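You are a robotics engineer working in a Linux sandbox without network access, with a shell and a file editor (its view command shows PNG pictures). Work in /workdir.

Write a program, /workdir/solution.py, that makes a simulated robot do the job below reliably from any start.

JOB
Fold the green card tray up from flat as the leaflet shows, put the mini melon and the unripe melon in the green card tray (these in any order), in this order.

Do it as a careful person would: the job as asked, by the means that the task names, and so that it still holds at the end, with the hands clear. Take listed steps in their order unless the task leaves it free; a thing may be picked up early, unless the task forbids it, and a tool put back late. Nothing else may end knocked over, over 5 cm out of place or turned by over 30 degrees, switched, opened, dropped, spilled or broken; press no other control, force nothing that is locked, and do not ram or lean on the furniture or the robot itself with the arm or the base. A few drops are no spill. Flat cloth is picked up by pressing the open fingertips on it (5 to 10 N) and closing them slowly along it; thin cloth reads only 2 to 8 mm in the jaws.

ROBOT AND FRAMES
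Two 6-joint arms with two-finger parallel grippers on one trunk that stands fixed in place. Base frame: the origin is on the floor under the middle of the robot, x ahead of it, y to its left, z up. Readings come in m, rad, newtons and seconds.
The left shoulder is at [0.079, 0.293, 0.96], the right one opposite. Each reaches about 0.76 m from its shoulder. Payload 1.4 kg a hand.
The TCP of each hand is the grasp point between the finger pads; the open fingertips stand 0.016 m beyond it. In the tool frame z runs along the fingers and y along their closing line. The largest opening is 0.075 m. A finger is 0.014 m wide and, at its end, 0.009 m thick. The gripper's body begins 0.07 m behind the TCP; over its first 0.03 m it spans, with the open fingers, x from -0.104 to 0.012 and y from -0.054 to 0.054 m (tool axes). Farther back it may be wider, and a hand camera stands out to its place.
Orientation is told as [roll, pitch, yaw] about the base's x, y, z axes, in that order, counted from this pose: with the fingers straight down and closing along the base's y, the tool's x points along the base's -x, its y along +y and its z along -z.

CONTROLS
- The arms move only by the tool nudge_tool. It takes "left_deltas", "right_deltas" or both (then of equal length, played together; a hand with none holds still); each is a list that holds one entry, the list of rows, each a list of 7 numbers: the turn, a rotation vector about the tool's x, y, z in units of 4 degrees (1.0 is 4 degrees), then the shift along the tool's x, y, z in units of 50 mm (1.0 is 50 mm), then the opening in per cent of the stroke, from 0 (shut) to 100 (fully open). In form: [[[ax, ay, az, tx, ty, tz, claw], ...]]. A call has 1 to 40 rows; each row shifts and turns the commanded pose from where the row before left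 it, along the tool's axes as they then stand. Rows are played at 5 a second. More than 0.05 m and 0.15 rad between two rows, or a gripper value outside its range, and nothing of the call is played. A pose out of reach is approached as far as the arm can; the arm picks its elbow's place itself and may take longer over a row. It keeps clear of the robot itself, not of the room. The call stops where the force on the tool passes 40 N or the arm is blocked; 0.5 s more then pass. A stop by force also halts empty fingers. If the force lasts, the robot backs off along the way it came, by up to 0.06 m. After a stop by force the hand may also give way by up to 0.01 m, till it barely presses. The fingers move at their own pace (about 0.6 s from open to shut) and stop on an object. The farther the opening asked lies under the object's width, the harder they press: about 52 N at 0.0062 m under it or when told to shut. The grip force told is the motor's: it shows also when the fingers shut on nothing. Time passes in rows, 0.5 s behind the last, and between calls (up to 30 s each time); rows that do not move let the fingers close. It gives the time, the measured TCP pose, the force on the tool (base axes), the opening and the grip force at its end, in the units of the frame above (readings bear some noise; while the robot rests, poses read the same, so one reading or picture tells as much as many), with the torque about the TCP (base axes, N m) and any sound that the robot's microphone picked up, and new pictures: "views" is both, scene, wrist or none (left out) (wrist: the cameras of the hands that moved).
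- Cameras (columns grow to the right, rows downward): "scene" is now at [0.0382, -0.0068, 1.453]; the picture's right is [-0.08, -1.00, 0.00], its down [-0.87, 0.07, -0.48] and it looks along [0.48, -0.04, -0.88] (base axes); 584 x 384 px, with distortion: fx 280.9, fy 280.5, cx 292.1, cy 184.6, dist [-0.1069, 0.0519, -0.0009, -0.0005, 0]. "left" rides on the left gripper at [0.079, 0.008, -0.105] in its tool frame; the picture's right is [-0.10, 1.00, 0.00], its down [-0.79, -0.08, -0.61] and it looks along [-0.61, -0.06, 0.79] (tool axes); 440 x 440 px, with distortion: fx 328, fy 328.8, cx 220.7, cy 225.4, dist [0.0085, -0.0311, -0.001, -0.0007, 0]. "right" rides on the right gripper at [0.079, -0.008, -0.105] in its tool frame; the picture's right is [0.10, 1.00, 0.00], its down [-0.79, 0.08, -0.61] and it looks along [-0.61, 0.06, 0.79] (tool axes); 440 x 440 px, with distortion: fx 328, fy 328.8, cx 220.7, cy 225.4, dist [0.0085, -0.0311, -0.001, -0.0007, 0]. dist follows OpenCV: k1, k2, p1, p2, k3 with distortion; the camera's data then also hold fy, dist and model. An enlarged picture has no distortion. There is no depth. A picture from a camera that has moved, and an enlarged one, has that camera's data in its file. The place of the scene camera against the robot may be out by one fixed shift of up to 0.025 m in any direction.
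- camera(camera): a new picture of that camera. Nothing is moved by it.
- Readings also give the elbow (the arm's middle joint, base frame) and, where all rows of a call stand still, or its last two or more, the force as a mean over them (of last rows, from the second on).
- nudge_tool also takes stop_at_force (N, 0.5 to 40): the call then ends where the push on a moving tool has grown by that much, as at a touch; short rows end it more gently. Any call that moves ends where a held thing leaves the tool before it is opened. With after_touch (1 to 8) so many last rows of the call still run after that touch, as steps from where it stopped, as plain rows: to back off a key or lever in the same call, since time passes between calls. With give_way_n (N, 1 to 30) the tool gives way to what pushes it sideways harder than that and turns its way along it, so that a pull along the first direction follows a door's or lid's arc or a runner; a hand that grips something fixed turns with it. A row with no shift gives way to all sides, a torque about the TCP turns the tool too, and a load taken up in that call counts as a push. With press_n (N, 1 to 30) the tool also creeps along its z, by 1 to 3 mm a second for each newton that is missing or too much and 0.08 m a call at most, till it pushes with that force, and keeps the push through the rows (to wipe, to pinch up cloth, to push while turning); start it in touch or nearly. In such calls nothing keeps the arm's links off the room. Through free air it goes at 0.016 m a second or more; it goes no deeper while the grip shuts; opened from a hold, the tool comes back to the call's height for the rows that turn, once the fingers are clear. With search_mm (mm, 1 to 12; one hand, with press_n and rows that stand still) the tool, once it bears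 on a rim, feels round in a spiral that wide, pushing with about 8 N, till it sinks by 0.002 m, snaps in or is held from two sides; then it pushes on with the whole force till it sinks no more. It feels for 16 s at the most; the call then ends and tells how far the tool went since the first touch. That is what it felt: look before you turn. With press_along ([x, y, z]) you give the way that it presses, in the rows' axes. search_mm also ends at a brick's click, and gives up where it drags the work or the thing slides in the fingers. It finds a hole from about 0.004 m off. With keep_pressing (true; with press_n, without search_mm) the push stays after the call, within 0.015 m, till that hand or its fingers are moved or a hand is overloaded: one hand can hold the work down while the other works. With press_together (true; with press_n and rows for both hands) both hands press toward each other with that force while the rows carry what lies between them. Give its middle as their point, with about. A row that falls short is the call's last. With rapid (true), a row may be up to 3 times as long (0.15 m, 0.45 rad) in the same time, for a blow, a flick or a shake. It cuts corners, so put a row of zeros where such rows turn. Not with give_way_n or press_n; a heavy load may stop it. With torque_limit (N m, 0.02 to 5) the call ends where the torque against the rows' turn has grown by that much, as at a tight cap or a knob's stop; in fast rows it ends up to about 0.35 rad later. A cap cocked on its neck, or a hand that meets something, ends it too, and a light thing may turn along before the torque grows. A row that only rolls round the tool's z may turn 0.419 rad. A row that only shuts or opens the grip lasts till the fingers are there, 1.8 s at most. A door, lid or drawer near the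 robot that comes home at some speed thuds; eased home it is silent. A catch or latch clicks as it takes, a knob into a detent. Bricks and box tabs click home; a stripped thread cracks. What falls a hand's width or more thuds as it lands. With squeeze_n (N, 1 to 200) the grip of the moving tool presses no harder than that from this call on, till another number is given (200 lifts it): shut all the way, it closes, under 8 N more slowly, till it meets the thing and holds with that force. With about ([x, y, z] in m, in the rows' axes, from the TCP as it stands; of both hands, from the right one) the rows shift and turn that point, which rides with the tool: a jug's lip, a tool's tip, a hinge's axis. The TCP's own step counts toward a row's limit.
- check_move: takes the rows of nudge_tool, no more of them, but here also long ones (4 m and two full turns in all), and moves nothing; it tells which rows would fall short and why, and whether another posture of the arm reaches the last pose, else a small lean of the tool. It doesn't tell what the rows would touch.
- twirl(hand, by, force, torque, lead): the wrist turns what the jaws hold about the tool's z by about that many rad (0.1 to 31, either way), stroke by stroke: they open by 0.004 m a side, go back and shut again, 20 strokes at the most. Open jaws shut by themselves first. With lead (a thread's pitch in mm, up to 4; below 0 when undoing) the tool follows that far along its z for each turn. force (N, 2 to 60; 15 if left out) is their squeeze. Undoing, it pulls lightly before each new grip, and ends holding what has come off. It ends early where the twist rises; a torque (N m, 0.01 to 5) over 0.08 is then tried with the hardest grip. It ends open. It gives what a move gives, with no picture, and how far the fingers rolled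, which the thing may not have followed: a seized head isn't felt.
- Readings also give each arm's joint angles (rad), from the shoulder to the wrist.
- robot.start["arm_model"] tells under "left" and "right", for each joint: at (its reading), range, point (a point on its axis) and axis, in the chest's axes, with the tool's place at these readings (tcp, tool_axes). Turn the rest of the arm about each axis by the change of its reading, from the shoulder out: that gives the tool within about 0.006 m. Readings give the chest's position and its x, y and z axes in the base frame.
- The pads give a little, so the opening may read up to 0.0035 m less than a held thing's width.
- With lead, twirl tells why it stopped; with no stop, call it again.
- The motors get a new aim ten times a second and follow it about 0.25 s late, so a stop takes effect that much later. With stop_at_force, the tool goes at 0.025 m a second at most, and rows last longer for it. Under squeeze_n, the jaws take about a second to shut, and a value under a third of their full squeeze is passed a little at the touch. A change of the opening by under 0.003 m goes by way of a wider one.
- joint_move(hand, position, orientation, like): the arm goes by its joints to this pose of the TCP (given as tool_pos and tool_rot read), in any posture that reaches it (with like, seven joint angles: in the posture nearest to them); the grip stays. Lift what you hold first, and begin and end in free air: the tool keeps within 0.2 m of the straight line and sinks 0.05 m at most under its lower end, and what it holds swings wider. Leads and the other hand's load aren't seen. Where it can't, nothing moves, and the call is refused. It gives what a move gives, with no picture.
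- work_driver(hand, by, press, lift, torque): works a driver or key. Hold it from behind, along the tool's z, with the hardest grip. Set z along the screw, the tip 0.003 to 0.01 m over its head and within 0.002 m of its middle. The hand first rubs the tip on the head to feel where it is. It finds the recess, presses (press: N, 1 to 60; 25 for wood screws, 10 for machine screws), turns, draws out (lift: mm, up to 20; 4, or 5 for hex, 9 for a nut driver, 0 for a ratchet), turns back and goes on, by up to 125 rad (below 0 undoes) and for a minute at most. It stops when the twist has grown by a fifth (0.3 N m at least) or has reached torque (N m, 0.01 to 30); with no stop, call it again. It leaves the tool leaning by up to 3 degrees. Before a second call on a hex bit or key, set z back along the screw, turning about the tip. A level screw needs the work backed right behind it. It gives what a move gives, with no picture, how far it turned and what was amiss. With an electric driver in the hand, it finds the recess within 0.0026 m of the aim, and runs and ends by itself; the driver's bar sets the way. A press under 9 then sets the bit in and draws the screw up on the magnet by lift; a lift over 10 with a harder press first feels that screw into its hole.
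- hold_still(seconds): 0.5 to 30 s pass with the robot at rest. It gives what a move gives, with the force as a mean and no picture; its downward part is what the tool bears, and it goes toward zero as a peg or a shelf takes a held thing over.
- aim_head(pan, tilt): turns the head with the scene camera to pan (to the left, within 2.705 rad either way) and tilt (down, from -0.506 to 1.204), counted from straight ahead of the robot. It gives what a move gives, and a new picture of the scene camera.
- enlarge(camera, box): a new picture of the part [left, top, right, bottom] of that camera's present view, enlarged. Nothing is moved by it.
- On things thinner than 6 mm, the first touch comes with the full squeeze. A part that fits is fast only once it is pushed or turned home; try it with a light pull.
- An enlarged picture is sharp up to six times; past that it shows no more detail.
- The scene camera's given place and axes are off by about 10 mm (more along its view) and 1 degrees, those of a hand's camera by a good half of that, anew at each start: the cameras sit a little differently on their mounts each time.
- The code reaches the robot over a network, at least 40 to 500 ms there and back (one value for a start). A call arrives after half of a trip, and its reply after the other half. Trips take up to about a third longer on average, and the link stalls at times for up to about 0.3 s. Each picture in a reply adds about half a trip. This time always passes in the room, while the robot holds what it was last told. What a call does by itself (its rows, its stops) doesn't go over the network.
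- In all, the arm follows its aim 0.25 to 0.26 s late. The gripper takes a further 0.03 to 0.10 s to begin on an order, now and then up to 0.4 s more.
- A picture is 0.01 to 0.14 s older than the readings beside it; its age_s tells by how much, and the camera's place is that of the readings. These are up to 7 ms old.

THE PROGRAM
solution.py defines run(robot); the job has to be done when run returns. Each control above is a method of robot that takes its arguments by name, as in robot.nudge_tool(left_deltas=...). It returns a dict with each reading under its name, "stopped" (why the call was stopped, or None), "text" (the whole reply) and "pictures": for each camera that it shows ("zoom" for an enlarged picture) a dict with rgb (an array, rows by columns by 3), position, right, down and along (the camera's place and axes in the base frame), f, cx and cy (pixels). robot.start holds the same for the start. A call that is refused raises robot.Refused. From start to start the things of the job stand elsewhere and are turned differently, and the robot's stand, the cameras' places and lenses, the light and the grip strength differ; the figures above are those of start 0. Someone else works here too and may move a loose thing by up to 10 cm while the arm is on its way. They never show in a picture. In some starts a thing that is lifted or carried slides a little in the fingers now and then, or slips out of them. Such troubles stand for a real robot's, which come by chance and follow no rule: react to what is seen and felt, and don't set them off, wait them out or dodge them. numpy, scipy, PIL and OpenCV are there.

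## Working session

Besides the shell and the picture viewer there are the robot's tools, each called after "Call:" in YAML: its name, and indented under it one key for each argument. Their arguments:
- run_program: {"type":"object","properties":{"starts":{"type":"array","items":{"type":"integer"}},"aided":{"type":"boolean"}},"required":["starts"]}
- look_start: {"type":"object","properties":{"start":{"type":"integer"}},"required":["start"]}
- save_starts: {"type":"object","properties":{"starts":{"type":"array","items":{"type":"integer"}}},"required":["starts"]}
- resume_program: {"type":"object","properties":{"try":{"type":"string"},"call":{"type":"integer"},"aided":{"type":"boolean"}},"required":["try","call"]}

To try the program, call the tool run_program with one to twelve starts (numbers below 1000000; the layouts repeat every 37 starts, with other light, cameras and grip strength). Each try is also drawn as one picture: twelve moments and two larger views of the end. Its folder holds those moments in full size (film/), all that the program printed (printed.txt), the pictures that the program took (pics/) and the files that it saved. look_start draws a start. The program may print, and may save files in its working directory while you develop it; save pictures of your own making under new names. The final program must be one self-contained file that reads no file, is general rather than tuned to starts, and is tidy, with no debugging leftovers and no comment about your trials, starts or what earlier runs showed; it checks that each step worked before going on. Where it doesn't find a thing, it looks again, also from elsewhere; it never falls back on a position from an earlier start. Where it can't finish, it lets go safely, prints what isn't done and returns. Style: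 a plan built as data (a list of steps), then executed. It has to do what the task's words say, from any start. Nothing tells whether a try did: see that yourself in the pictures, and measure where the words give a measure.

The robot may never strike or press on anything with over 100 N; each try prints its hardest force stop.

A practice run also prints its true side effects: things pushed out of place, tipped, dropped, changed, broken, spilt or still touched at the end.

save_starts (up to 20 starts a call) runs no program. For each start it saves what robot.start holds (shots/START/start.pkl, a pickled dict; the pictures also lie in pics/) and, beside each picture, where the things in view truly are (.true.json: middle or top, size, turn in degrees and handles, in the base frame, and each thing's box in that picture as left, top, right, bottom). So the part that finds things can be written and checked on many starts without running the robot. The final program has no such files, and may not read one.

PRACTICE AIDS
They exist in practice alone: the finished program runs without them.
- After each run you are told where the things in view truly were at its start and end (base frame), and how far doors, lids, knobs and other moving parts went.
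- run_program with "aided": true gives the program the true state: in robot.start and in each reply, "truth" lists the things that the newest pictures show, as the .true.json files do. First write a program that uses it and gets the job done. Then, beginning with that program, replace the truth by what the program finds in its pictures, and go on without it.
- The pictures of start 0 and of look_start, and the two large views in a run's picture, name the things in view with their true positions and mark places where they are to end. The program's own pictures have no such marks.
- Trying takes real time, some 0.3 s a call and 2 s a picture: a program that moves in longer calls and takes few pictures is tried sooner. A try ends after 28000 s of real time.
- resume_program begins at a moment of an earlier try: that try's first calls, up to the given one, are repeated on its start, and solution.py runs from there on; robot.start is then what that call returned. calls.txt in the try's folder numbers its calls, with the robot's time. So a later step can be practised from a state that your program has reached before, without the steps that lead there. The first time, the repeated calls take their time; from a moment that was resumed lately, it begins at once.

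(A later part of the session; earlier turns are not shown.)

```bash
cd /workdir && cat src/g_run.py dev.py e9.py tr.sh mk.sh; tail -7 mock.out
```

```text
# ------------------------------------------------------------------ the plan

@dataclass(eq=False)
class Step:
    """One step: its action, the test that it is done, and for a fold its stroke, its hold and the angles it should leave.

    A step that is not needed only tidies up for the next, and is passed over when its tries are spent.
    """
    name: str
    action: Callable
    done: Callable
    stroke: Callable = None
    hold: Callable = None
    result: dict = field(default_factory=dict)
    also_moves: tuple = ()
    hold_force: float = 18
    end: int = 0
    melon: str = ""
    tries: int = 4
    needed: bool = True

    def creases(self):
        return (*self.result, *self.also_moves)


WALL_NAMES, END_NAMES = {-1: "near", 1: "far"}, {-1: "left", 1: "right"}


def wall_steps(side):
    wall, name = ("wall", side), f"the {WALL_NAMES[side]} long wall"

    def hold(tray, trays):
        return wall_hold(tray, side, trays)

    return (Step(f"lift {name}", Job.lift_edge, lambda job: job.tray.degrees(*wall) > 8, lambda tray: edge_lift(tray, wall), hold, {wall: 18}, hold_force=26, tries=6),
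            Step(f"fold {name}", Job.fold_wall, lambda job: job.tray.degrees(*wall) > 72, lambda tray: wall_fold(tray, side), hold,
                 {wall: 86, ("ear", -1, side): -12, ("ear", 1, side): -12}, hold_force=26))


def end_steps(end):
    """The steps that turn an end's ears in, and those that close the end over them."""
    outer, inner, name = ("outer", end), ("inner", end), f"the {END_NAMES[end]} end"
    walls, ears = [("wall", side) for side in SIDES], [("ear", end, side) for side in SIDES]

    def hold(tray, trays):
        return end_hold(tray, end, trays)

    def rolled(job):
        return job.tray.degrees(*outer) > 78 and job.tray.degrees(*inner) > 160

    def lifted(job):
        start, rising, *_ = job.tray.panels()[inner]
        return rolled(job) or (start + INNER * rising)[2] > TABLE + 0.01

    def ear_steps(side):
        ear, wall, ear_name = ("ear", end, side), ("wall", side), f"the {WALL_NAMES[side]} ear of {name}"
        turn_in = Step(f"turn in {ear_name}", Job.turn_ear, lambda job: rolled(job) or job.tray.degrees(*ear) > 70,
                       lambda tray: ear_turn(tray, end, side), hold, {ear: 87}, (wall,))
        return (turn_in,
                replace(turn_in, name=f"square {ear_name}", done=lambda job: rolled(job) or job.tray.degrees(*ear) > 81, tries=2, needed=False),
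                Step(f"ease back {ear_name}", Job.nudge, lambda job: rolled(job) or job.tray.degrees(*ear) < 95,
                     lambda tray: ear_ease(tray, end, side), hold, {ear: 88}, (wall,), tries=2, needed=False),
                Step(f"straighten the {WALL_NAMES[side]} long wall", Job.nudge, lambda job: rolled(job) or job.tray.degrees(*wall) > 84,
                     lambda tray: wall_nudge(tray, side), hold, {wall: 86}, tries=2, needed=False))

    turn_in, square, ease, straighten = zip(*map(ear_steps, SIDES))
    return [turn_in[0], square[0], turn_in[1], square[1]], [
        *turn_in, *square, *ease, *straighten,
        Step(f"lift the flap of {name}", Job.lift_edge, lifted, lambda tray: edge_lift(tray, outer), hold, {outer: 6, inner: 6}, hold_force=24, tries=6),
        Step(f"raise the outer wall of {name}", Job.raise_flap, lambda job: job.tray.degrees(*outer) > 24, lambda tray: flap_raise(tray, end),
             hold, {outer: 38, inner: 34}, (*walls, *ears)),
        Step(f"roll the inner wall of {name} over", Job.roll_flap, rolled, lambda tray: flap_roll(tray, end), hold, {outer: 90, inner: 180}, end=end),
        Step(f"press the tabs of {name} home", Job.press_top, lambda job: job.clicks[end] >= 2, lambda tray: top_press(tray, end), hold,
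             {outer: 90, inner: 180}, end=end)]


def melon_steps(name):
    return [Step(f"pick up the {name}", Job.pick_melon, lambda job: job.in_tray(name) or job.carries(name), melon=name, tries=6),
            Step(f"lay the {name} in the tray", Job.lay_melon, lambda job: job.in_tray(name), melon=name, tries=6)]


def make_plan(melons):
    """The stages in the leaflet's order. Within a stage, the first step that is not done is the next."""
    (lift_far, fold_far), (lift_near, fold_near) = wall_steps(1), wall_steps(-1)
    (left_ears, close_left), (right_ears, close_right) = end_steps(-1), end_steps(1)
    return [("raise the long walls", [lift_far, lift_near, fold_near, fold_far]),
            ("turn the ears in", left_ears + right_ears),
            ("close the right end", close_right),
            ("close the left end", close_left),
            ("put the melons in the tray", [step for name in melons for step in melon_steps(name)])]


def do_stage(job, steps, later):
    """Works through a stage, and backs off, looks and tries again where a step goes wrong."""
    tries = Counter()
    while step := next((step for step in steps if not step.done(job) and (step.needed or tries[step] < step.tries)), None):
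        if tries[step] >= step.tries:
            raise StepFailed(f"could not {step.name}")
        tries[step] += 1
        try:
            if step.stroke:
                ahead = [fold for fold in steps + later * bool(job.handles()) if fold.stroke and fold.needed and not fold.done(job)]
                job.make_room(list(dict.fromkeys([step, *ahead])))
            job.begin(step)
            step.action(job, step)
        except Moved as trouble:
            job.note(f"MOVED {trouble}", "left")
            tries[step] -= 0.75
        except StepFailed as trouble:
            print(f"Trouble in trying to {step.name}: {trouble}")
            job.back_off()
            with suppress(StepFailed):
                job.look(ARMS, step.creases())


def run(robot):
    job = JOB(robot)
    job.survey()
    nearest_first = sorted(MELONS, key=lambda name: length(job.melons[name].centre - ARM_BASE["right"]) if name in job.melons else np.inf)
    plan = make_plan(nearest_first)
    try:
        while plan:
            do_stage(job, plan[0][1], [step for _, steps in plan[1:] for step in steps])
            plan.pop(0)
    except StepFailed as trouble:
        print(f"Stopped: {trouble}. Not done: {'; '.join(title for title, _ in plan)}.")
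    job.back_off()

import pickle, time
np.set_printoptions(precision=3, suppress=True, linewidth=170)
_print = print
def print(*a):
    if __name__ == 'mock': return _print(*a)
    with open('trace.txt', 'a') as f: _print(*a, file=f)
def truth_of(reply): return {t['name'].replace('green card tray ', ''): t for t in reply.get('truth', [])}
def tray_from_truth(T, old=None):
    if 'green card tray' in T:
        t = T['green card tray']; y = np.radians(t['yaw'])
        if old is not None: y = old.yaw + (y - old.yaw + np.pi/2) % np.pi - np.pi/2
        else: y = y if np.sin(y) < 0 else y - np.pi
        tray = Tray(t['centre'][0], t['centre'][1], y)
    else: tray = Tray(old.x, old.y, old.yaw)
    if old is not None: tray.angles = dict(old.angles)
    tops = {}
    for n, t in T.items():
        if 'pivot' not in t: continue
        u, v, _ = tray.local(np.array(t['pivot'])); e, s, a = int(np.sign(u)), int(np.sign(v)), np.radians(t['now'])
        if 'ear' in n: tray.angles['ear', e, s] = a
        elif 'outer' in n: tray.angles['outer', e] = a
        elif 'top' in n or 'inner' in n: tops.setdefault(e, []).append(a)
        else: tray.angles['wall', s] = a
        if 'top' in n: TOPS[e] = f'(t{t["now"]:.0f})'
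    for e, a in tops.items(): tray.angles['inner', e] = 2*np.mean(a)
    return tray
def leaflet_from_truth(t):
    y = np.radians(t['yaw']); back = heading(y + np.pi/2); c = np.array([*t['centre'][:2], TABLE])
    if back @ c < 0: back = -back
    return Leaflet(c - back*0.0965, back)
def fmt(tray):
    A = {k: int(round(np.degrees(a))) for k, a in tray.angles.items()}
    return (f"({tray.x:.3f},{tray.y:.3f},{np.degrees(tray.yaw):.0f}) W{A['wall',-1]},{A['wall',1]} " +
            ' '.join(f"[{e:+d} E{A['ear',e,-1]},{A['ear',e,1]} O{A['outer',e]} I{A['inner',e]}{TOPS.get(e,'')}]" for e in SIDES if any(abs(a) > 1 for k, a in A.items() if k[0] != 'wall' and k[1] == e)))
TOPS = {}
CALLS = [0]; PICS = [0]; TRUE = {'tray': None, 'things': {}}; OVERRIDE = True
def keep(*item):
    if __name__ != 'mock':
        with open('log.pkl', 'ab') as f: pickle.dump(item, f)
_call = Rig.call
def call(self, control, **k):
    CALLS[0] += 1
    t0 = self.reply['clock']; r = _call(self, control, **k)
    rows = max([len(v[0]) for n, v in k.items() if n.endswith('_deltas')], default=0)
    if rows and not r['stopped'] and r['clock'] - t0 < rows*.2 + .45: print(f"   SHORT call {CALLS[0]} {r['clock']-t0:.1f}s for {rows} rows")
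    picture = None
    if control in ('camera', 'enlarge'):
        PICS[0] += 1; picture = dict(next(iter(r['pictures'].values())) if control == 'x' else r['pictures']['zoom' if control == 'enlarge' else k['camera']])
        picture['rgb'] = cv2.imencode('.png', picture['rgb'])[1].tobytes()
        if T := truth_of(r):
            TRUE['things'].update(T)
            if TRUE['tray'] or 'green card tray' in T: TRUE['tray'] = tray_from_truth(T, TRUE['tray'])
    keep('call', CALLS[0], control, k, {n: v for n, v in r.items() if n not in ('pictures', 'arm_model', 'text') and (picture or n != 'truth')}, picture)
    if r['heard']: print('   HEARD', r['heard'])
    if r['stopped']: print(f'   STOP #{CALLS[0]}', r['stopped'][:90])
    return r
Rig.call = call
def off(a, b):
    d = np.degrees(a.numbers() - b.numbers()); names = ['W-', 'W+', 'E--', 'E-+', 'E+-', 'E++', 'O-', 'O+', 'I-', 'I+']
    return f"{a.distance_to(b)*1e3:.0f}mm " + ' '.join(f'{n}{x:+.0f}' for n, x in zip(names, d[3:]) if abs(x) > (8 if n[0] == 'I' else 3.5))
class DevEyes(Eyes):
    def scene(self, around=None):
        self.taken.append(Eyes.scene(self, around)); return self.taken[-1]
    def hand(self, arm):
        self.taken.append(Eyes.hand(self, arm)); return self.taken[-1]
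    def calibrate(self, hands):
        seen = Eyes.calibrate(self, hands); true = TRUE['tray']
        print('survey', fmt(seen.tray), f'share {seen.share:.2f}', true and off(seen.tray, true), 'scene', (seen.errors[0]*1e3).round(), 'mounts', {a[0]: len(m) for a, m in self.mounts.items()})
        keep('calibrate', CALLS[0], self.scene_error)
        return seen
    def sight(self, tray, arms, creases, search):
        self.taken = []; first = CALLS[0] + 1; t0 = time.process_time()
        seen = Eyes.sight(self, tray, arms, creases, search); true = TRUE['tray']
        keep('sight', first, CALLS[0], tray.numbers(), arms, creases, search, self.scene_error, self.mounts, seen.tray.numbers(), seen.errors, seen.share, true and true.numbers())
        self.remark = f"s{seen.share:.2f}{'W' * (len(self.taken) > len(arms) + 1)} e{(seen.errors[1, :3]*1e3).round()}"
        if true:
            self.remark += ' off ' + off(seen.tray, true)
            if OVERRIDE:
                views = [replace(self.taken[-1], doubt=np.full(6, .01)), *self.taken[:len(arms)]]
                errors = np.vstack([np.zeros(6), first_errors(true, views[1:], (.04, .04, .12))])
                _, errors, _ = refine(true, np.r_[1e-5, 1e-5, 1e-5, np.full(10, .01)], views, errors, (.016, .011, .007, .005, .003))
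                self.remark += f" true e{(errors[1, :3]*1e3).round()}"
                seen = Sighting(Tray.of(true.numbers()), errors, 1.0)
        return seen
class DevJob(Job):
    def __init__(self, robot):
        Job.__init__(self, robot); self.eyes = DevEyes(self.rig); self.eyes.taken = []
        keep('start', {**{k: v for k, v in robot.start.items() if k != 'pictures'}}, self.eyes.casts)
        if T := truth_of(robot.start): TRUE['things'].update(T); TRUE['tray'] = tray_from_truth(T) if 'green card tray' in T else None
    def survey(self):
        Job.survey(self); T = TRUE['things']
        print('leaflet', self.leaflet.foot[:2], round(np.degrees(np.arctan2(*self.leaflet.back[1::-1]))), 'leaflet' in T and (leaflet_from_truth(T['leaflet']).foot - self.leaflet.foot)[:2])
        if OVERRIDE and 'leaflet' in T: self.leaflet = leaflet_from_truth(T['leaflet'])
    def note_melons(self, views):
        seen = Job.note_melons(self, views); T = TRUE['things']; keep('melons', CALLS[0], len(views), {n: (self.melons[n].centre, self.melons[n].yaw) for n in seen})
        print('   melons', *(f"{n[0]} {self.melons[n].centre}" + (f" off {((self.melons[n].centre - T[n]['centre'])*1e3).round()} {(np.degrees(self.melons[n].yaw) - T[n]['yaw'] + 90) % 180 - 90:.0f}" if n in T else '') for n in sorted(seen)))
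        return seen
    def begin(self, step): print(f"== #{CALLS[0]} {self.rig.reply['clock']:.0f}s {step.name}")
    def look(self, arms, creases=(), search=False):
        try: return Job.look(self, arms, creases, search)
        finally: print(f"   {'SEE' if creases or search else 'aim'} {arms[0][0]}", fmt(self.tray) if creases or search else '', getattr(self.eyes, 'remark', ''))
    def drag(self, goal):
        print(f'== #{CALLS[0]} drag to', fmt(goal)[:19]); Job.drag(self, goal)
    def note(self, tag, arm):
        rig, tray = self.rig, self.tray
        f = np.array(rig.reply[arm + '_wrist_force']); p = rig.pose(arm)
        s = f"   {tag} {arm[0]} {(tray.local(p.tip)*1e3).round()} F{np.array([f@tray.way(1,0), f@tray.way(0,1), f[2]]).round()} w{p.opening*1e3:.0f}"
        if TRUE['tray'] and __name__ != 'mock' and tag.split()[0] in ('pushed', 'pinched', 'lifted', 'pressed'): rig.call('camera', camera=arm); s += ' ' + fmt(TRUE['tray'])
        print(s)
    def get_set(self, step):
        p = Job.get_set(self, step); T = self.tray; R = p.R
        print(f"   hold {(T.local(self.rig.pose(self.holder).tip)[:2]*1e3).round()} posture {p.arm[0]} at {(T.local(p.path[0].point + p.shift)*1e3).round()} z({R[:,2]@T.way(1,0):.2f},{R[:,2]@T.way(0,1):.2f}) x{np.degrees(np.arctan2(R[:,0]@T.way(0,1),R[:,0]@T.way(1,0))):.0f}")
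        return p
    def plan_grasp(self, name, arms, like=None):
        p = Job.plan_grasp(self, name, arms, like); m = self.melons[name]
        print(f"   grasp {p.arm[0]} short {p.path[-1].short*1e3:.0f} tilt {np.degrees(np.arccos(-p.R[2,2])):.0f} slope {np.degrees(np.arcsin(abs(p.R[2,1]))):.0f} skew {np.degrees(np.arcsin(abs(p.R[:,1]@heading(m.yaw)))):.0f}")
        return p
JOB = DevJob
def make_plan(melons):
    return [("melon", [replace(step, tries=2) for step in melon_steps(name)]) for name in melons]
#!/bin/bash
# tr.sh N [grep -v pattern]: short traces of the last N run folders
cd /workdir; date; for d in $(ls -d runs/* | tail -$1); do echo "--- $d"; grep -v "${2:-touch\|at edge}" $d/trace.txt | cut -c1-190 | sed 's/\[-1 E[^]]* O[01] I-\?[01](t-\?[01])\]//; s/ O0 I-\?[01](t-\?[01])//; s/\(w[0-9]*\) (0.[0-9,.-]*)/\1/; s/\. \+/ /g; s/\.\]/]/g'; done
#!/bin/bash
cd /workdir; cat src/*.py "$@" > solution.py; python3 -m py_compile solution.py
24 (0.369,0.105,-47)  550s cpu 208 costs 2 1 2 3 1 3 1 2 0 0 0 0 0 0 0 0 to (0.399,0.015,-77) W
25 (0.274,0.144,-77)  197s cpu 66 costs 1 1 1 1 1 1 1 to (0.394,-0.006,-77)  ; ! lift the near long wall: the left arm has no clear way ; Stopped: could not lift the near long wall. Not done: raise the long walls; turn the ears in; close the right end; close the left end; put the melons 
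26 (0.473,0.189,-79)  583s cpu 48 costs 2 2 2 2 1 1 1 2 0 0 0 0 0 0 0 0 to (0.383,0.129,-79) W
27 (0.359,0.165,-20)  592s cpu 37 costs 0 0 3 2 1 1 1 3 0 0 0 0 0 0 0 0 to (0.389,0.135,-80) W
28 (0.430,0.000,-40)  557s cpu 37 costs 1 1 2 2 1 2 1 2 0 0 0 0 0 0 0 0 to (0.430,0.000,-90) W
29 (0.408,0.117,-32)  574s cpu 32 costs 1 0 2 2 1 2 1 2 0 0 0 0 0 0 0 0 to (0.408,0.087,-82) W
30 (0.322,0.105,-34)  570s cpu 42 costs 1 1 2 2 1 2 1 2 0 0 0 0 0 0 0 0 to (0.382,0.075,-84) W
```

```bash
cd /workdir && pgrep -af mock; ./tr.sh 10; ls runs | tail -12
```

```text
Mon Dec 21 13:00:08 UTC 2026
--- runs/048_start0
survey (0.291,0.052,-45) W0,-2  share 0.90 12mm  scene [-3 10 -7 6 13 -9] mounts {'l': 0, 'r': 1}
   melons m [ 0.752 -0.136  0.785] off [-12 -12 13] -1 u [ 0.67  -0.157  0.771] off [ 2 -8 -1] -1
leaflet [0.532 0.262] 53 [-0.001  0.008]
== #23 36s pick up the unripe melon
   grasp r short 8 tilt 30 slope 30 skew 4
   melons m [ 0.756 -0.135  0.759] off [ -8 -11 -13] -5 u [ 0.666 -0.154  0.762] off [ -2 -5 -10] -4
   grasp r short 14 tilt 22 slope 22 skew 4
   stage 1 r [404 104 66] F[-6 -8 1] w75
   melons m [ 0.759 -0.129  0.76 ] off [ -5 -5 -12] -4 u [ 0.668 -0.149  0.763] off [ 0 -0 -9] -5
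   grasp r short 14 tilt 22 slope 21 skew 14
   stage 2 r [412 122 25] F[-4 -5 2] w75
   gripped r [413 125 25] F[ 4 4 -1] w56
   risen r [412 122 68] F[ 2 4 -2] w56
== #31 81s lay the unripe melon in the tray
   HEARD thud
   STOP #32 stopped in row 21 (right hand): the held thing left the tool; the commanded pose is now th
Trouble in trying to lay the unripe melon in the tray: the right hand was stopped: stopped in row 21 (right hand): the held thing left the tool; the commanded pose is now the measured one
   aim l  s0.89 e[0 0 0] off 12mm  true e[0 0 0]
== #39 94s pick up the unripe melon
   melons m [ 0.736 -0.128  0.805] off [-28 -4 33] -3 u [ 0.67  -0.057  0.758] off [ -9 -54 -8] -4
   grasp l short 14 tilt 54 slope 16 skew 8
   melons m [ 0.78  -0.121  0.75 ] off [ 16 3 -22] -11 u [ 0.701 -0.004  0.746] off [ 22 -1 -20] -9
   MOVED the unripe melon is not where it was l [282 170 151] F[-0 -1 -2] w75
== #60 135s pick up the unripe melon
   grasp l short 25 tilt 51 slope 0 skew 29
   melons m [ 0.782 -0.125  0.749] off [ 18 -1 -23] -11 u [ 0.699 -0.005  0.746] off [ 20 -2 -20] -6
   grasp l short 25 tilt 51 slope 0 skew 27
   stage 1 l [304 232 45] F[-7 -3 1] w75
   melons
   MOVED the unripe melon is not where it was l [304 231 116] F[ 1 1 -2] w75
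== #65 145s pick up the unripe melon
   melons m [ 0.737 -0.128  0.804] off [-27 -4 32] -3 u [ 0.664 -0.057  0.762] off [-15 -54 -4] -4
   grasp l short 8 tilt 54 slope 16 skew 7
   melons m [ 0.779 -0.121  0.751] off [ 15 3 -21] -11 u [ 0.7   -0.004  0.747] off [ 21 -1 -19] -9
   MOVED the unripe melon is not where it was l [281 169 152] F[-0 -0 -2] w75
== #85 187s pick up the unripe melon
   grasp l short 25 tilt 51 slope 0 skew 30
   melons m [ 0.783 -0.126  0.748] off [ 19 -2 -24] -13 u [ 0.698 -0.005  0.746] off [ 19 -2 -20] -6
   grasp l short 25 tilt 51 slope 0 skew 27
   stage 1 l [304 232 44] F[-1 -1 0] w75
   melons
   MOVED the unripe melon is not where it was l [304 234 93] F[ 0 -0 -3] w75
Stopped: could not pick up the unripe melon Not done: melon; melon.
--- runs/048_start11
survey (0.394,0.084,-31) W2,-2 [-1 E2,-1 O-1 I0(t0)] [+1 E2,0 O0 I2] share 0.92 10mm  scene [-15 -16 -31 12 5 -22] mounts {'l': 0, 'r': 1}
   melons m [ 0.785 -0.234  0.783] off [-17 -19 11] -2 u [ 0.704 -0.264  0.776] off [ -5 -14 4] -3
leaflet [0.494 0.34 ] 47 [-0.01   0.021]
== #23 30s pick up the unripe melon
   grasp r short 8 tilt 36 slope 35 skew 3
   melons m [ 0.8   -0.228  0.793] off [ -2 -13 21] -14 u [ 0.71  -0.252  0.785] off [ 1 -2 13] -12
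   grasp r short 0 tilt 36 slope 36 skew 1
   stage 1 r [ 437 -133 77] F[-6 -4 1] w75
   melons m [ 0.801 -0.224  0.791] off [-1 -9 19] -13 u [ 0.709 -0.248  0.784] off [ 0 2 12] -12
   grasp r short 0 tilt 36 slope 36 skew 1
   stage 2 r [ 453 -115 40] F[-9 -6 4] w75
   gripped r [ 450 -118 37] F[-7 -5 2] w53
   risen r [ 446 -118 108] F[-3 -3 -2] w53
== #31 72s lay the unripe melon in the tray
   aim r  s0.90 e[-1 -5 -5] off 10mm  true e[-1 -5 -5]
   laid 13 r [-77 6 30] F[-1 -5 3] w53
   aim r  s0.89 e[-1 -5 -4] off 9mm  true e[-1 -5 -3]
   melons u [0.331 0.139 0.783] off [-11 9 13] -8
== #45 88s pick up the mini melon
   grasp r short 8 tilt 60 slope 60 skew 8
   melons m [ 0.795 -0.22   0.785] off [-7 -5 13] -8
   grasp r short 8 tilt 57 slope 57 skew 6
   stage 1 r [485 -87 75] F[-6 -5 3] w75
   melons m [ 0.796 -0.22   0.78 ] off [-6 -5 8] -8
   grasp r short 8 tilt 57 slope 57 skew 6
   stage 2 r [516 -59 54] F[-6 -5 4] w75
   gripped r [511 -65 39] F[-5 -3 1] w52
   risen r [509 -68 81] F[ 7 6 -3] w52
== #53 103s lay the mini melon in the tray
   aim r  s0.80 e[-3 -3 -4] off 9mm  true e[-3 -1 -3]
   laid 14 r [59 9 39] F[0 2 5] w52
   aim r  s0.89 e[-4 -4 -5] off 9mm  true e[-3 -2 -5]
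   melons m [0.448 0.08  0.783] off [-5 16 13] -8 u [0.342 0.117 0.794] off [ -0 -13 24] -5
--- runs/048_start14
survey (0.309,0.239,-55) W1,-2  share 0.92 8mm  scene [ 10 8 -26 -6 -12 10] mounts {'l': 0, 'r': 0}
   melons m [ 0.696 -0.023  0.806] off [-23 -16 34] -0 u [0.786 0.083 0.765] off [17 4 -7] -1
leaflet [0.481 0.3  ] 42 [-0.013  0.008]
== #23 33s pick up the mini melon
   grasp r short 0 tilt 51 slope 43 skew 4
   melons m [ 0.711 -0.008  0.789] off [-8 -1 17] -2 u [0.777 0.079 0.784] off [ 8 0 12] 0
   grasp r short 0 tilt 57 slope 44 skew 5
   stage 1 r [421 173 75] F[-2 -8 1] w75
   melons m [ 0.713 -0.006  0.782] off [-6 1 10] -4 u [0.774 0.08  0.783] off [ 5 1 11] -5
   grasp r short 8 tilt 54 slope 41 skew 7
   stage 2 r [431 203 50] F[ -1 -12 6] w75
   gripped r [432 201 42] F[1 9 0] w53
   risen r [430 196 108] F[-1 -2 -4] w53
== #31 77s lay the mini melon in the tray
   aim r  s0.84 e[-0 -5 -8] off 8mm  true e[-3 -5 -9]
   laid 10 r [51 7 36] F[ 1 -4 4] w53
   aim r  s0.91 e[-2 -8 -7] off 8mm  true e[-3 -7 -9]
   melons m [0.346 0.193 0.791] off [ 4 9 21] 2
== #47 95s pick up the unripe melon
   grasp l short 8 tilt 58 slope 58 skew 21
   melons u [0.776 0.081 0.758] off [  7 2 -14] -4
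Trouble in trying to pick up the unripe melon: no hand can reach the unripe melon
   aim l  s0.87 e[0 0 0] off 8mm  true e[0 0 0]
== #58 114s pick up the unripe melon
Trouble in trying to pick up the unripe melon: no hand can reach the unripe melon
   aim l  s0.87 e[0 0 0] off 8mm  true e[0 0 0]
Stopped: could not pick up the unripe melon Not done: melon.
--- runs/048_start16
survey (0.322,0.053,-63) W2,-3 [+1 E0,-1 O-1 I-2(t-0)] share 0.92 9mm  scene [-13 -1 -10 -7 -10 0] mounts {'l': 0, 'r': 2}
   melons m [ 0.619 -0.055  0.783] off [-3 -6 10] -1 u [ 0.54  -0.094  0.772] off [ 7 -1 -1] -0
leaflet [0.421 0.398] 47 [0.002 0.005]
== #23 35s pick up the unripe melon
   grasp r short 0 tilt 12 slope 12 skew 3
   melons m [ 0.618 -0.053  0.778] off [-4 -4 5] -1 u [ 0.532 -0.093  0.774] off [-1 -0 1] -1
   grasp r short 0 tilt 12 slope 12 skew 3
   stage 1 r [226 115 67] F[-0 -4 1] w75
   melons m [ 0.618 -0.055  0.779] off [-4 -6 6] -5 u [ 0.533 -0.094  0.773] off [-0 -1 -0] 0
   grasp r short 0 tilt 12 slope 12 skew 2
   stage 2 r [227 125 21] F[ 0 -4 1] w75
   gripped r [227 124 19] F[0 0 0] w53
   risen r [228 122 65] F[-0 0 -3] w53
== #31 83s lay the unripe melon in the tray
   aim r  s0.89 e[ 3 -1 3] off 9mm W+-4 true e[ 1 -1 3]
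   laid 4 r [56 -1 20] F[-1 -1 10] w53
   aim r  s0.88 e[ 3 -4 3] off 8mm  true e[ 3 -2 3]
   melons m [ 0.628 -0.047  0.771] off [ 5 1 -1] -4 u [0.336 0.006 0.779] off [-2 -2 9] -0
== #46 98s pick up the mini melon
   grasp l short 0 tilt 46 slope 10 skew 11
   melons m [ 0.621 -0.056  0.77 ] off [-2 -8 -2] -3
   grasp l short 0 tilt 46 slope 10 skew 10
   stage 1 l [221 216 56] F[-7 -4 0] w75
   melons m [ 0.623 -0.064  0.766] off [  0 -16 -6] -2
   grasp l short 8 tilt 46 slope 10 skew 8
   stage 2 l [256 223 25] F[-4 -2 1] w75
   gripped l [255 222 22] F[-7 -3 1] w54
   risen l [255 223 95] F[-7 -4 -2] w54
== #55 130s lay the mini melon in the tray
   aim l  s0.84 e[1 3 1] off 10mm  true e[1 3 1]
   laid -13 l [-65 -7 15] F[-4 -1 13] w54
   aim l  s0.90 e[0 1 1] off 9mm  true e[-0 0 1]
   melons m [0.273 0.09  0.869] off [-10 -46 99] 3 u [ 0.337 -0.008  0.806] off [ -1 -16 36] 1
== #73 152s pick up the mini melon
   grasp l short 0 tilt 18 slope 1 skew 3
   melons m [0.275 0.132 0.777] off [-8 -4 7] -3 u [0.329 0.015 0.779] off [-9 7 9] 1
   MOVED the mini melon is not where it was l [-67 -11 259] F[-3 -1 -3] w73
--- runs/048_start17
survey (0.367,0.018,-59) W2,-2  share 0.85 6mm  scene [  1 -10 -11 21 -8 -7] mounts {'l': 0, 'r': 1}
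   melons m [ 0.75  -0.21   0.784] off [-19 -7 12] 1 u [ 0.674 -0.171  0.775] off [-3 -5 3] -1
leaflet [0.503 0.236] 29 [0.004 0.006]
== #23 37s pick up the unripe melon
   grasp r short 8 tilt 38 slope 37 skew 3
   melons m [ 0.763 -0.204  0.781] off [-6 -1 9] 2 u [ 0.676 -0.166  0.777] off [-1 -0 5] -2
   grasp r short 8 tilt 36 slope 32 skew 4
   stage 1 r [315 149 73] F[-1 -6 0] w75
   melons m [ 0.765 -0.204  0.778] off [-4 -1 6] 4 u [ 0.678 -0.165  0.772] off [ 1 1 -0] 1
   grasp r short 8 tilt 36 slope 32 skew 2
   stage 2 r [324 177 35] F[-4 -8 3] w75
   gripped r [322 176 30] F[-3 -7 2] w53
   risen r [322 172 99] F[ 0 0 -4] w53
== #31 86s lay the unripe melon in the tray
   aim r  s0.85 e[ 3 -3 -5] off 6mm  true e[ 0 -4 -4]
   laid 2 r [-78 1 26] F[ 2 -5 11] w53
   aim r  s0.91 e[ 2 -4 -3] off 6mm  true e[ 1 -7 -1]
   melons u [0.324 0.082 0.78 ] off [-0 5 10] -1
== #48 107s pick up the mini melon
   grasp r short 8 tilt 48 slope 47 skew 5
   melons m [ 0.767 -0.199  0.783] off [-3 5 11] 0
   grasp r short 8 tilt 48 slope 47 skew 8
   stage 1 r [391 207 78] F[-3 -6 1] w75
   melons m [ 0.769 -0.198  0.781] off [-1 6 9] -1
   grasp r short 8 tilt 51 slope 50 skew 8
   stage 2 r [404 239 48] F[ -5 -10 3] w75
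   gripped r [401 236 43] F[-1 -4 1] w52
   risen r [398 234 110] F[ 2 4 -3] w52
== #56 130s lay the mini melon in the tray
   aim r  s0.89 e[-0 -1 2] off 7mm  true e[-3 -0 4]
   laid 9 r [51 2 34] F[ 2 -0 7] w52
   aim r  s0.92 e[ 2 -2 1] off 6mm  true e[ 0 -1 3]
   melons m [ 0.391 -0.016  0.785] off [-1 5 15] 0 u [0.324 0.068 0.799] off [-0 -9 29] -2
--- runs/048_start18
survey (0.357,0.143,-54) W2,-2  share 0.91 12mm  scene [-25 -22 -4 -14 -19 7] mounts {'l': 1, 'r': 1}
   melons m [ 0.749 -0.089  0.796] off [-7 -8 24] 1 u [ 0.764 -0.187  0.771] off [ 4 -7 -1] 6
leaflet [0.503 0.391] 47 [0.006 0.01 ]
== #23 32s pick up the unripe melon
   grasp r short 8 tilt 57 slope 18 skew 12
   melons m [ 0.763 -0.079  0.767] off [ 7 2 -5] -10 u [ 0.775 -0.179  0.764] off [15 1 -8] 7
   grasp r short 14 tilt 57 slope 22 skew 23
   stage 1 r [483 123 52] F[-4 -8 2] w75
   melons u [ 0.774 -0.183  0.767] off [14 -3 -5] 11
   grasp r short 14 tilt 60 slope 31 skew 14
   stage 2 r [506 153 34] F[-5 -9 2] w75
   gripped r [507 152 32] F[-4 -4 0] w53
   risen r [505 150 74] F[ 2 3 -3] w53
== #31 72s lay the unripe melon in the tray
   aim r  s0.91 e[ 0 0 -2] off 12mm  true e[-2 3 -6]
   laid 0 r [59 -0 32] F[ 1 -4 2] w53
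   aim r  s0.92 e[ 0 0 -2] off 12mm  true e[ 1 3 -3]
   melons
== #48 92s pick up the unripe melon
   melons m [ 0.752 -0.088  0.788] off [-4 -6 16] 1 u [0.372 0.075 0.789] off [ -4 -14 19] 3
   grasp l short 0 tilt 0 slope 0 skew 5
   melons u [0.377 0.082 0.778] off [ 1 -7 8] 1
   grasp l short 0 tilt 0 slope 0 skew 9
   stage 1 l [ 70 -24 70] F[-0 -0 1] w75
   melons u [0.375 0.084 0.774] off [-1 -5 4] 0
   grasp l short 0 tilt 0 slope 0 skew 9
   stage 2 l [ 67 -25 21] F[0 0 1] w75
   gripped l [ 66 -25 20] F[-1 -0 2] w54
   risen l [ 66 -25 93] F[ 1 0 -4] w54
== #73 146s lay the unripe melon in the tray
   aim l  s0.80 e[3 1 2] off 11mm  true e[ 4 2 -1]
   laid 0 l [-79 -3 17] F[ 0 -3 15] w54
   aim l  s0.84 e[3 2 3] off 12mm  true e[-0 2 -0]
   melons u [0.314 0.21  0.779] off [ 3 -5 9] 1
== #89 162s pick up the mini melon
   grasp r short 8 tilt 60 slope 35 skew 9
   melons m [ 0.764 -0.081  0.77 ] off [ 8 1 -2] -2
   grasp r short 14 tilt 60 slope 39 skew 15
   stage 1 r [405 170 60] F[-2 -7 2] w75
   melons m [ 0.767 -0.081  0.77 ] off [11 1 -2] 6
   grasp r short 20 tilt 60 slope 35 skew 13
   stage 2 r [422 202 40] F[-3 -6 3] w75
   gripped r [425 199 36] F[-0 4 1] w54
   risen r [423 196 76] F[ 1 4 -4] w54
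== #97 179s lay the mini melon in the tray
   aim r  s0.90 e[-0 -1 -2] off 11mm  true e[-3 1 -5]
   laid 1 r [57 -2 36] F[-0 -1 3] w54
   aim r  s0.91 e[ 0 -1 -2] off 12mm  true e[-0 2 -2]
   melons u [0.31  0.203 0.781] off [ -1 -12 11] -6
== #115 203s pick up the mini melon
   melons m [0.385 0.09  0.797] off [ 6 -6 27] 4 u [0.309 0.2   0.789] off [ -2 -15 19] -2
   grasp l short 0 tilt 0 slope 0 skew 3
   melons m [0.383 0.09  0.785] off [ 4 -6 15] 1 u [0.315 0.199 0.783] off [  4 -16 13] 6
   grasp l short 0 tilt 0 slope 0 skew 6
   stage 1 l [ 66 -15 77] F[-1 -2 1] w73
   melons m [0.38  0.091 0.779] off [ 1 -5 9] 1
   grasp l short 0 tilt 0 slope 0 skew 6
   stage 2 l [ 64 -16 27] F[-1 -1 1] w73
   gripped l [ 63 -16 26] F[-0 -1 2] w54
   risen l [ 62 -17 99] F[ 0 -0 -3] w54
== #140 257s lay the mini melon in the tray
   aim l  s0.79 e[-1 -3 -4] off 11mm  true e[-2 2 -4]
   laid 9 l [58 0 25] F[ 2 -0 8] w54
   aim l  s0.87 e[-2 -2 -1] off 11mm  true e[-2 5 -2]
   melons m [0.395 0.102 0.788] off [ 3 -6 18] 1 u [0.306 0.197 0.765] off [ -5 -18 -5] 1
--- runs/048_start29
survey (0.417,0.111,-32) W1,-1  share 0.91 11mm  scene [ -3 -1 -2 2 -19 -9] mounts {'l': 0, 'r': 1}
   melons m [ 0.754 -0.194  0.792] off [-16 -15 20] 4 u [ 0.68  -0.135  0.78 ] off [-1 -0 8] -4
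leaflet [0.508 0.333] 60 [-0.008  0.009]
== #23 42s pick up the unripe melon
   grasp r short 0 tilt 36 slope 28 skew 1
   melons m [ 0.765 -0.175  0.794] off [-5 4 22] 5 u [ 0.681 -0.131  0.787] off [-0 4 15] 2
   grasp r short 0 tilt 41 slope 33 skew 3
   stage 1 r [345 -78 76] F[-4 -5 -0] w75
   melons m [ 0.576 -0.232  0.853] off [-194 -53 81] 36 u [ 0.577 -0.242  0.855] off [-104 -107 83] 75
   MOVED the unripe melon is not where it was l [-254 211 327] F[ 1 -0 1] w75
== #28 83s pick up the unripe melon
   grasp r short 25 tilt 33 slope 19 skew 46
   melons m [ 0.764 -0.189  0.797] off [ -6 -10 25] 3 u [ 0.69  -0.143  0.772] off [ 9 -8 0] -3
   MOVED the unripe melon is not where it was l [-254 211 327] F[ 0 1 -0] w75
== #32 99s pick up the unripe melon
   grasp r short 0 tilt 42 slope 17 skew 11
   melons m [ 0.772 -0.174  0.786] off [ 2 5 14] 8 u [ 0.691 -0.123  0.776] off [10 12 4] 2
   grasp r short 0 tilt 42 slope 26 skew 3
   stage 1 r [354 -70 63] F[-4 -4 -1] w75
   melons m [ 0.773 -0.172  0.785] off [ 3 7 13] 9 u [ 0.687 -0.127  0.772] off [6 8 0] -1
   grasp r short 8 tilt 42 slope 26 skew 0
   stage 2 r [362 -56 35] F[-7 -9 7] w75
   gripped r [357 -55 32] F[3 1 6] w53
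   risen r [355 -58 72] F[-2 -0 -3] w53
== #40 124s lay the unripe melon in the tray
   aim r  s0.86 e[ 2 -5 -7] off 11mm  true e[ 1 -6 -9]
   laid 7 r [-80 6 33] F[ 1 -3 8] w53
   aim r  s0.86 e[-1 -6 -5] off 10mm  true e[ 0 -9 -7]
   melons u [0.358 0.133 0.789] off [ 12 -13 19] -3
== #57 148s pick up the mini melon
   grasp r short 8 tilt 52 slope 51 skew 5
   melons m [ 0.77  -0.172  0.79 ] off [-3 8 18] -0
   grasp r short 0 tilt 52 slope 51 skew 12
   stage 1 r [445 -62 80] F[-7 -6 2] w73
   melons m [ 0.771 -0.174  0.786] off [-2 6 14] -1
   grasp r short 8 tilt 52 slope 51 skew 12
   stage 2 r [471 -48 52] F[-9 -8 4] w73
   gripped r [470 -48 49] F[-6 -6 2] w53
   risen r [468 -48 92] F[ 7 6 -3] w53
== #65 173s lay the mini melon in the tray
   aim r  s0.90 e[ 5 -7 -2] off 10mm  true e[-3 -6 -2]
   laid 13 r [50 9 38] F[-2 -4 6] w53
   aim r  s0.92 e[ 5 -8 -2] off 10mm  true e[-2 -6 -2]
   melons m [0.46  0.106 0.789] off [ 2 10 19] 1 u [0.352 0.14  0.771] off [ 6 -6 1] 4
--- runs/048_start34
survey (0.361,0.252,-13) W1,-1  share 0.91 6mm  scene [ -7 -1 -2 3 -14 -2] mounts {'l': 1, 'r': 2}
   melons m [ 0.665 -0.016  0.796] off [-1 -3 24] 2 u [ 0.756 -0.06   0.77 ] off [ 4 2 -2] 2
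leaflet [0.543 0.398] 47 [-0.006  0.001]
== #23 32s pick up the mini melon
   grasp r short 0 tilt 45 slope 30 skew 2
   melons m [ 0.674 -0 0.78 ] off [ 8 13 8] 1 u [ 0.772 -0.042  0.776] off [20 20 4] 3
   grasp r short 0 tilt 49 slope 24 skew 0
   stage 1 r [ 352 -195 65] F[-7 -5 2] w75
   melons m [0.676 0.015 0.771] off [10 28 -1] -5 u [ 0.773 -0.03   0.775] off [21 32 3] -4
   grasp r short 8 tilt 52 slope 15 skew 5
   stage 2 r [ 368 -158 31] F[-8 -5 2] w75
   gripped r [ 366 -156 30] F[7 4 1] w54
   risen r [ 365 -158 101] F[-2 -3 -1] w54
== #31 78s lay the mini melon in the tray
   aim r  s0.93 e[ 2 -4 -9] off 6mm  true e[ 1 -3 -7]
   laid 2 r [-76 9 29] F[ 1 -1 4] w54
   aim r  s0.87 e[ 1 -3 -6] off 7mm  true e[ 0 -3 -6]
   melons m [0.285 0.231 0.769] off [ 3 -5 -1] -8
== #48 96s pick up the unripe melon
   grasp r short 20 tilt 60 slope 58 skew 12
   melons u [ 0.762 -0.06   0.784] off [10 2 12] -1
   grasp r short 8 tilt 60 slope 56 skew 11
   stage 1 r [ 444 -229 74] F[-8 -4 2] w75
   melons u [ 0.767 -0.057  0.779] off [14 4 7] 2
   grasp r short 14 tilt 60 slope 56 skew 9
   stage 2 r [ 483 -203 69] F[-8 -6 10] w74
   gripped r [ 472 -207 37] F[-2 -0 -1] w0
   risen r [ 473 -207 84] F[ 7 4 -2] w0
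== #56 119s pick up the unripe melon
   melons m [0.301 0.195 0.86 ] off [ 19 -41 90] -0 u [0.955 0.03  0.788] off [-4 -4 21] 1
Trouble in trying to pick up the unripe melon: no hand can reach the unripe melon
   aim l  s0.87 e[-1 -0 0] off 7mm  true e[-2 -0 1]
Stopped: could not pick up the unripe melon Not done: melon.
--- runs/048_start5
survey (0.323,0.111,-34) W0,-2  share 0.91 11mm  scene [  2 14 -10 -0 -13 -17] mounts {'l': 0, 'r': 2}
   melons m [ 0.716 -0.062  0.782] off [-10 -14 10] -4 u [ 0.646 -0.111  0.77 ] off [ 3 -9 -2] -3
leaflet [0.559 0.22 ] 61 [-0.008  0.004]
== #23 37s pick up the unripe melon
   grasp r short 8 tilt 30 slope 29 skew 4
   melons m [ 0.73  -0.054  0.789] off [ 4 -6 17] -12 u [ 0.649 -0.1    0.78 ] off [6 2 8] -10
   grasp r short 0 tilt 30 slope 30 skew 0
   stage 1 r [383 -1 72] F[-5 -6 0] w75
   melons m [ 0.731 -0.053  0.786] off [ 5 -5 14] -11 u [ 0.648 -0.099  0.778] off [5 3 6] -10
   grasp r short 0 tilt 30 slope 30 skew 1
   stage 2 r [394 17 35] F[-6 -9 6] w75
   gripped r [393 15 31] F[-4 -6 4] w53
   risen r [392 13 102] F[-3 -4 -2] w53
== #31 85s lay the unripe melon in the tray
   aim r  s0.90 e[ 8 -2 1] off 10mm  true e[ 7 -2 2]
   laid 4 r [50 -1 20] F[-1 -1 7] w53
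   aim r  s0.89 e[ 8 -1 2] off 10mm  true e[ 5 -1 3]
   melons u [0.35  0.088 0.779] off [-11 6 9] -5
== #47 112s pick up the mini melon
   grasp r short 8 tilt 51 slope 51 skew 2
   melons m [ 0.724 -0.048  0.783] off [-7 -3 11] -8
   grasp r short 8 tilt 51 slope 51 skew 1
   stage 1 r [417 70 77] F[-3 -5 1] w73
   melons m [ 0.726 -0.051  0.779] off [-5 -6 7] -8
   grasp r short 8 tilt 51 slope 51 skew 0
   stage 2 r [441 96 44] F[-4 -8 2] w73
   gripped r [439 93 38] F[ 0 2 -0] w53
   risen r [437 91 105] F[-1 -2 -4] w53
== #55 132s lay the mini melon in the tray
   aim r  s0.64 e[-0 -0 0] off 11mm  true e[-0 -1 -0]
   laid 12 r [-57 3 36] F[-2 5 8] w53
   aim r  s0.89 e[ 4 -2 -3] off 10mm  true e[ 2 -2 -2]
   melons m [0.263 0.15  0.791] off [-17 4 21] -6 u [0.362 0.074 0.788] off [ 1 -8 18] 4
--- runs/048_start6
   STOP #6 stopped in row 15 (right hand): the force on the tool passed its limit at 49 N (the readin
046_start58
047_start58
048_start0
048_start11
048_start14
048_start16
048_start17
048_start18
048_start29
048_start34
048_start5
048_start6
```

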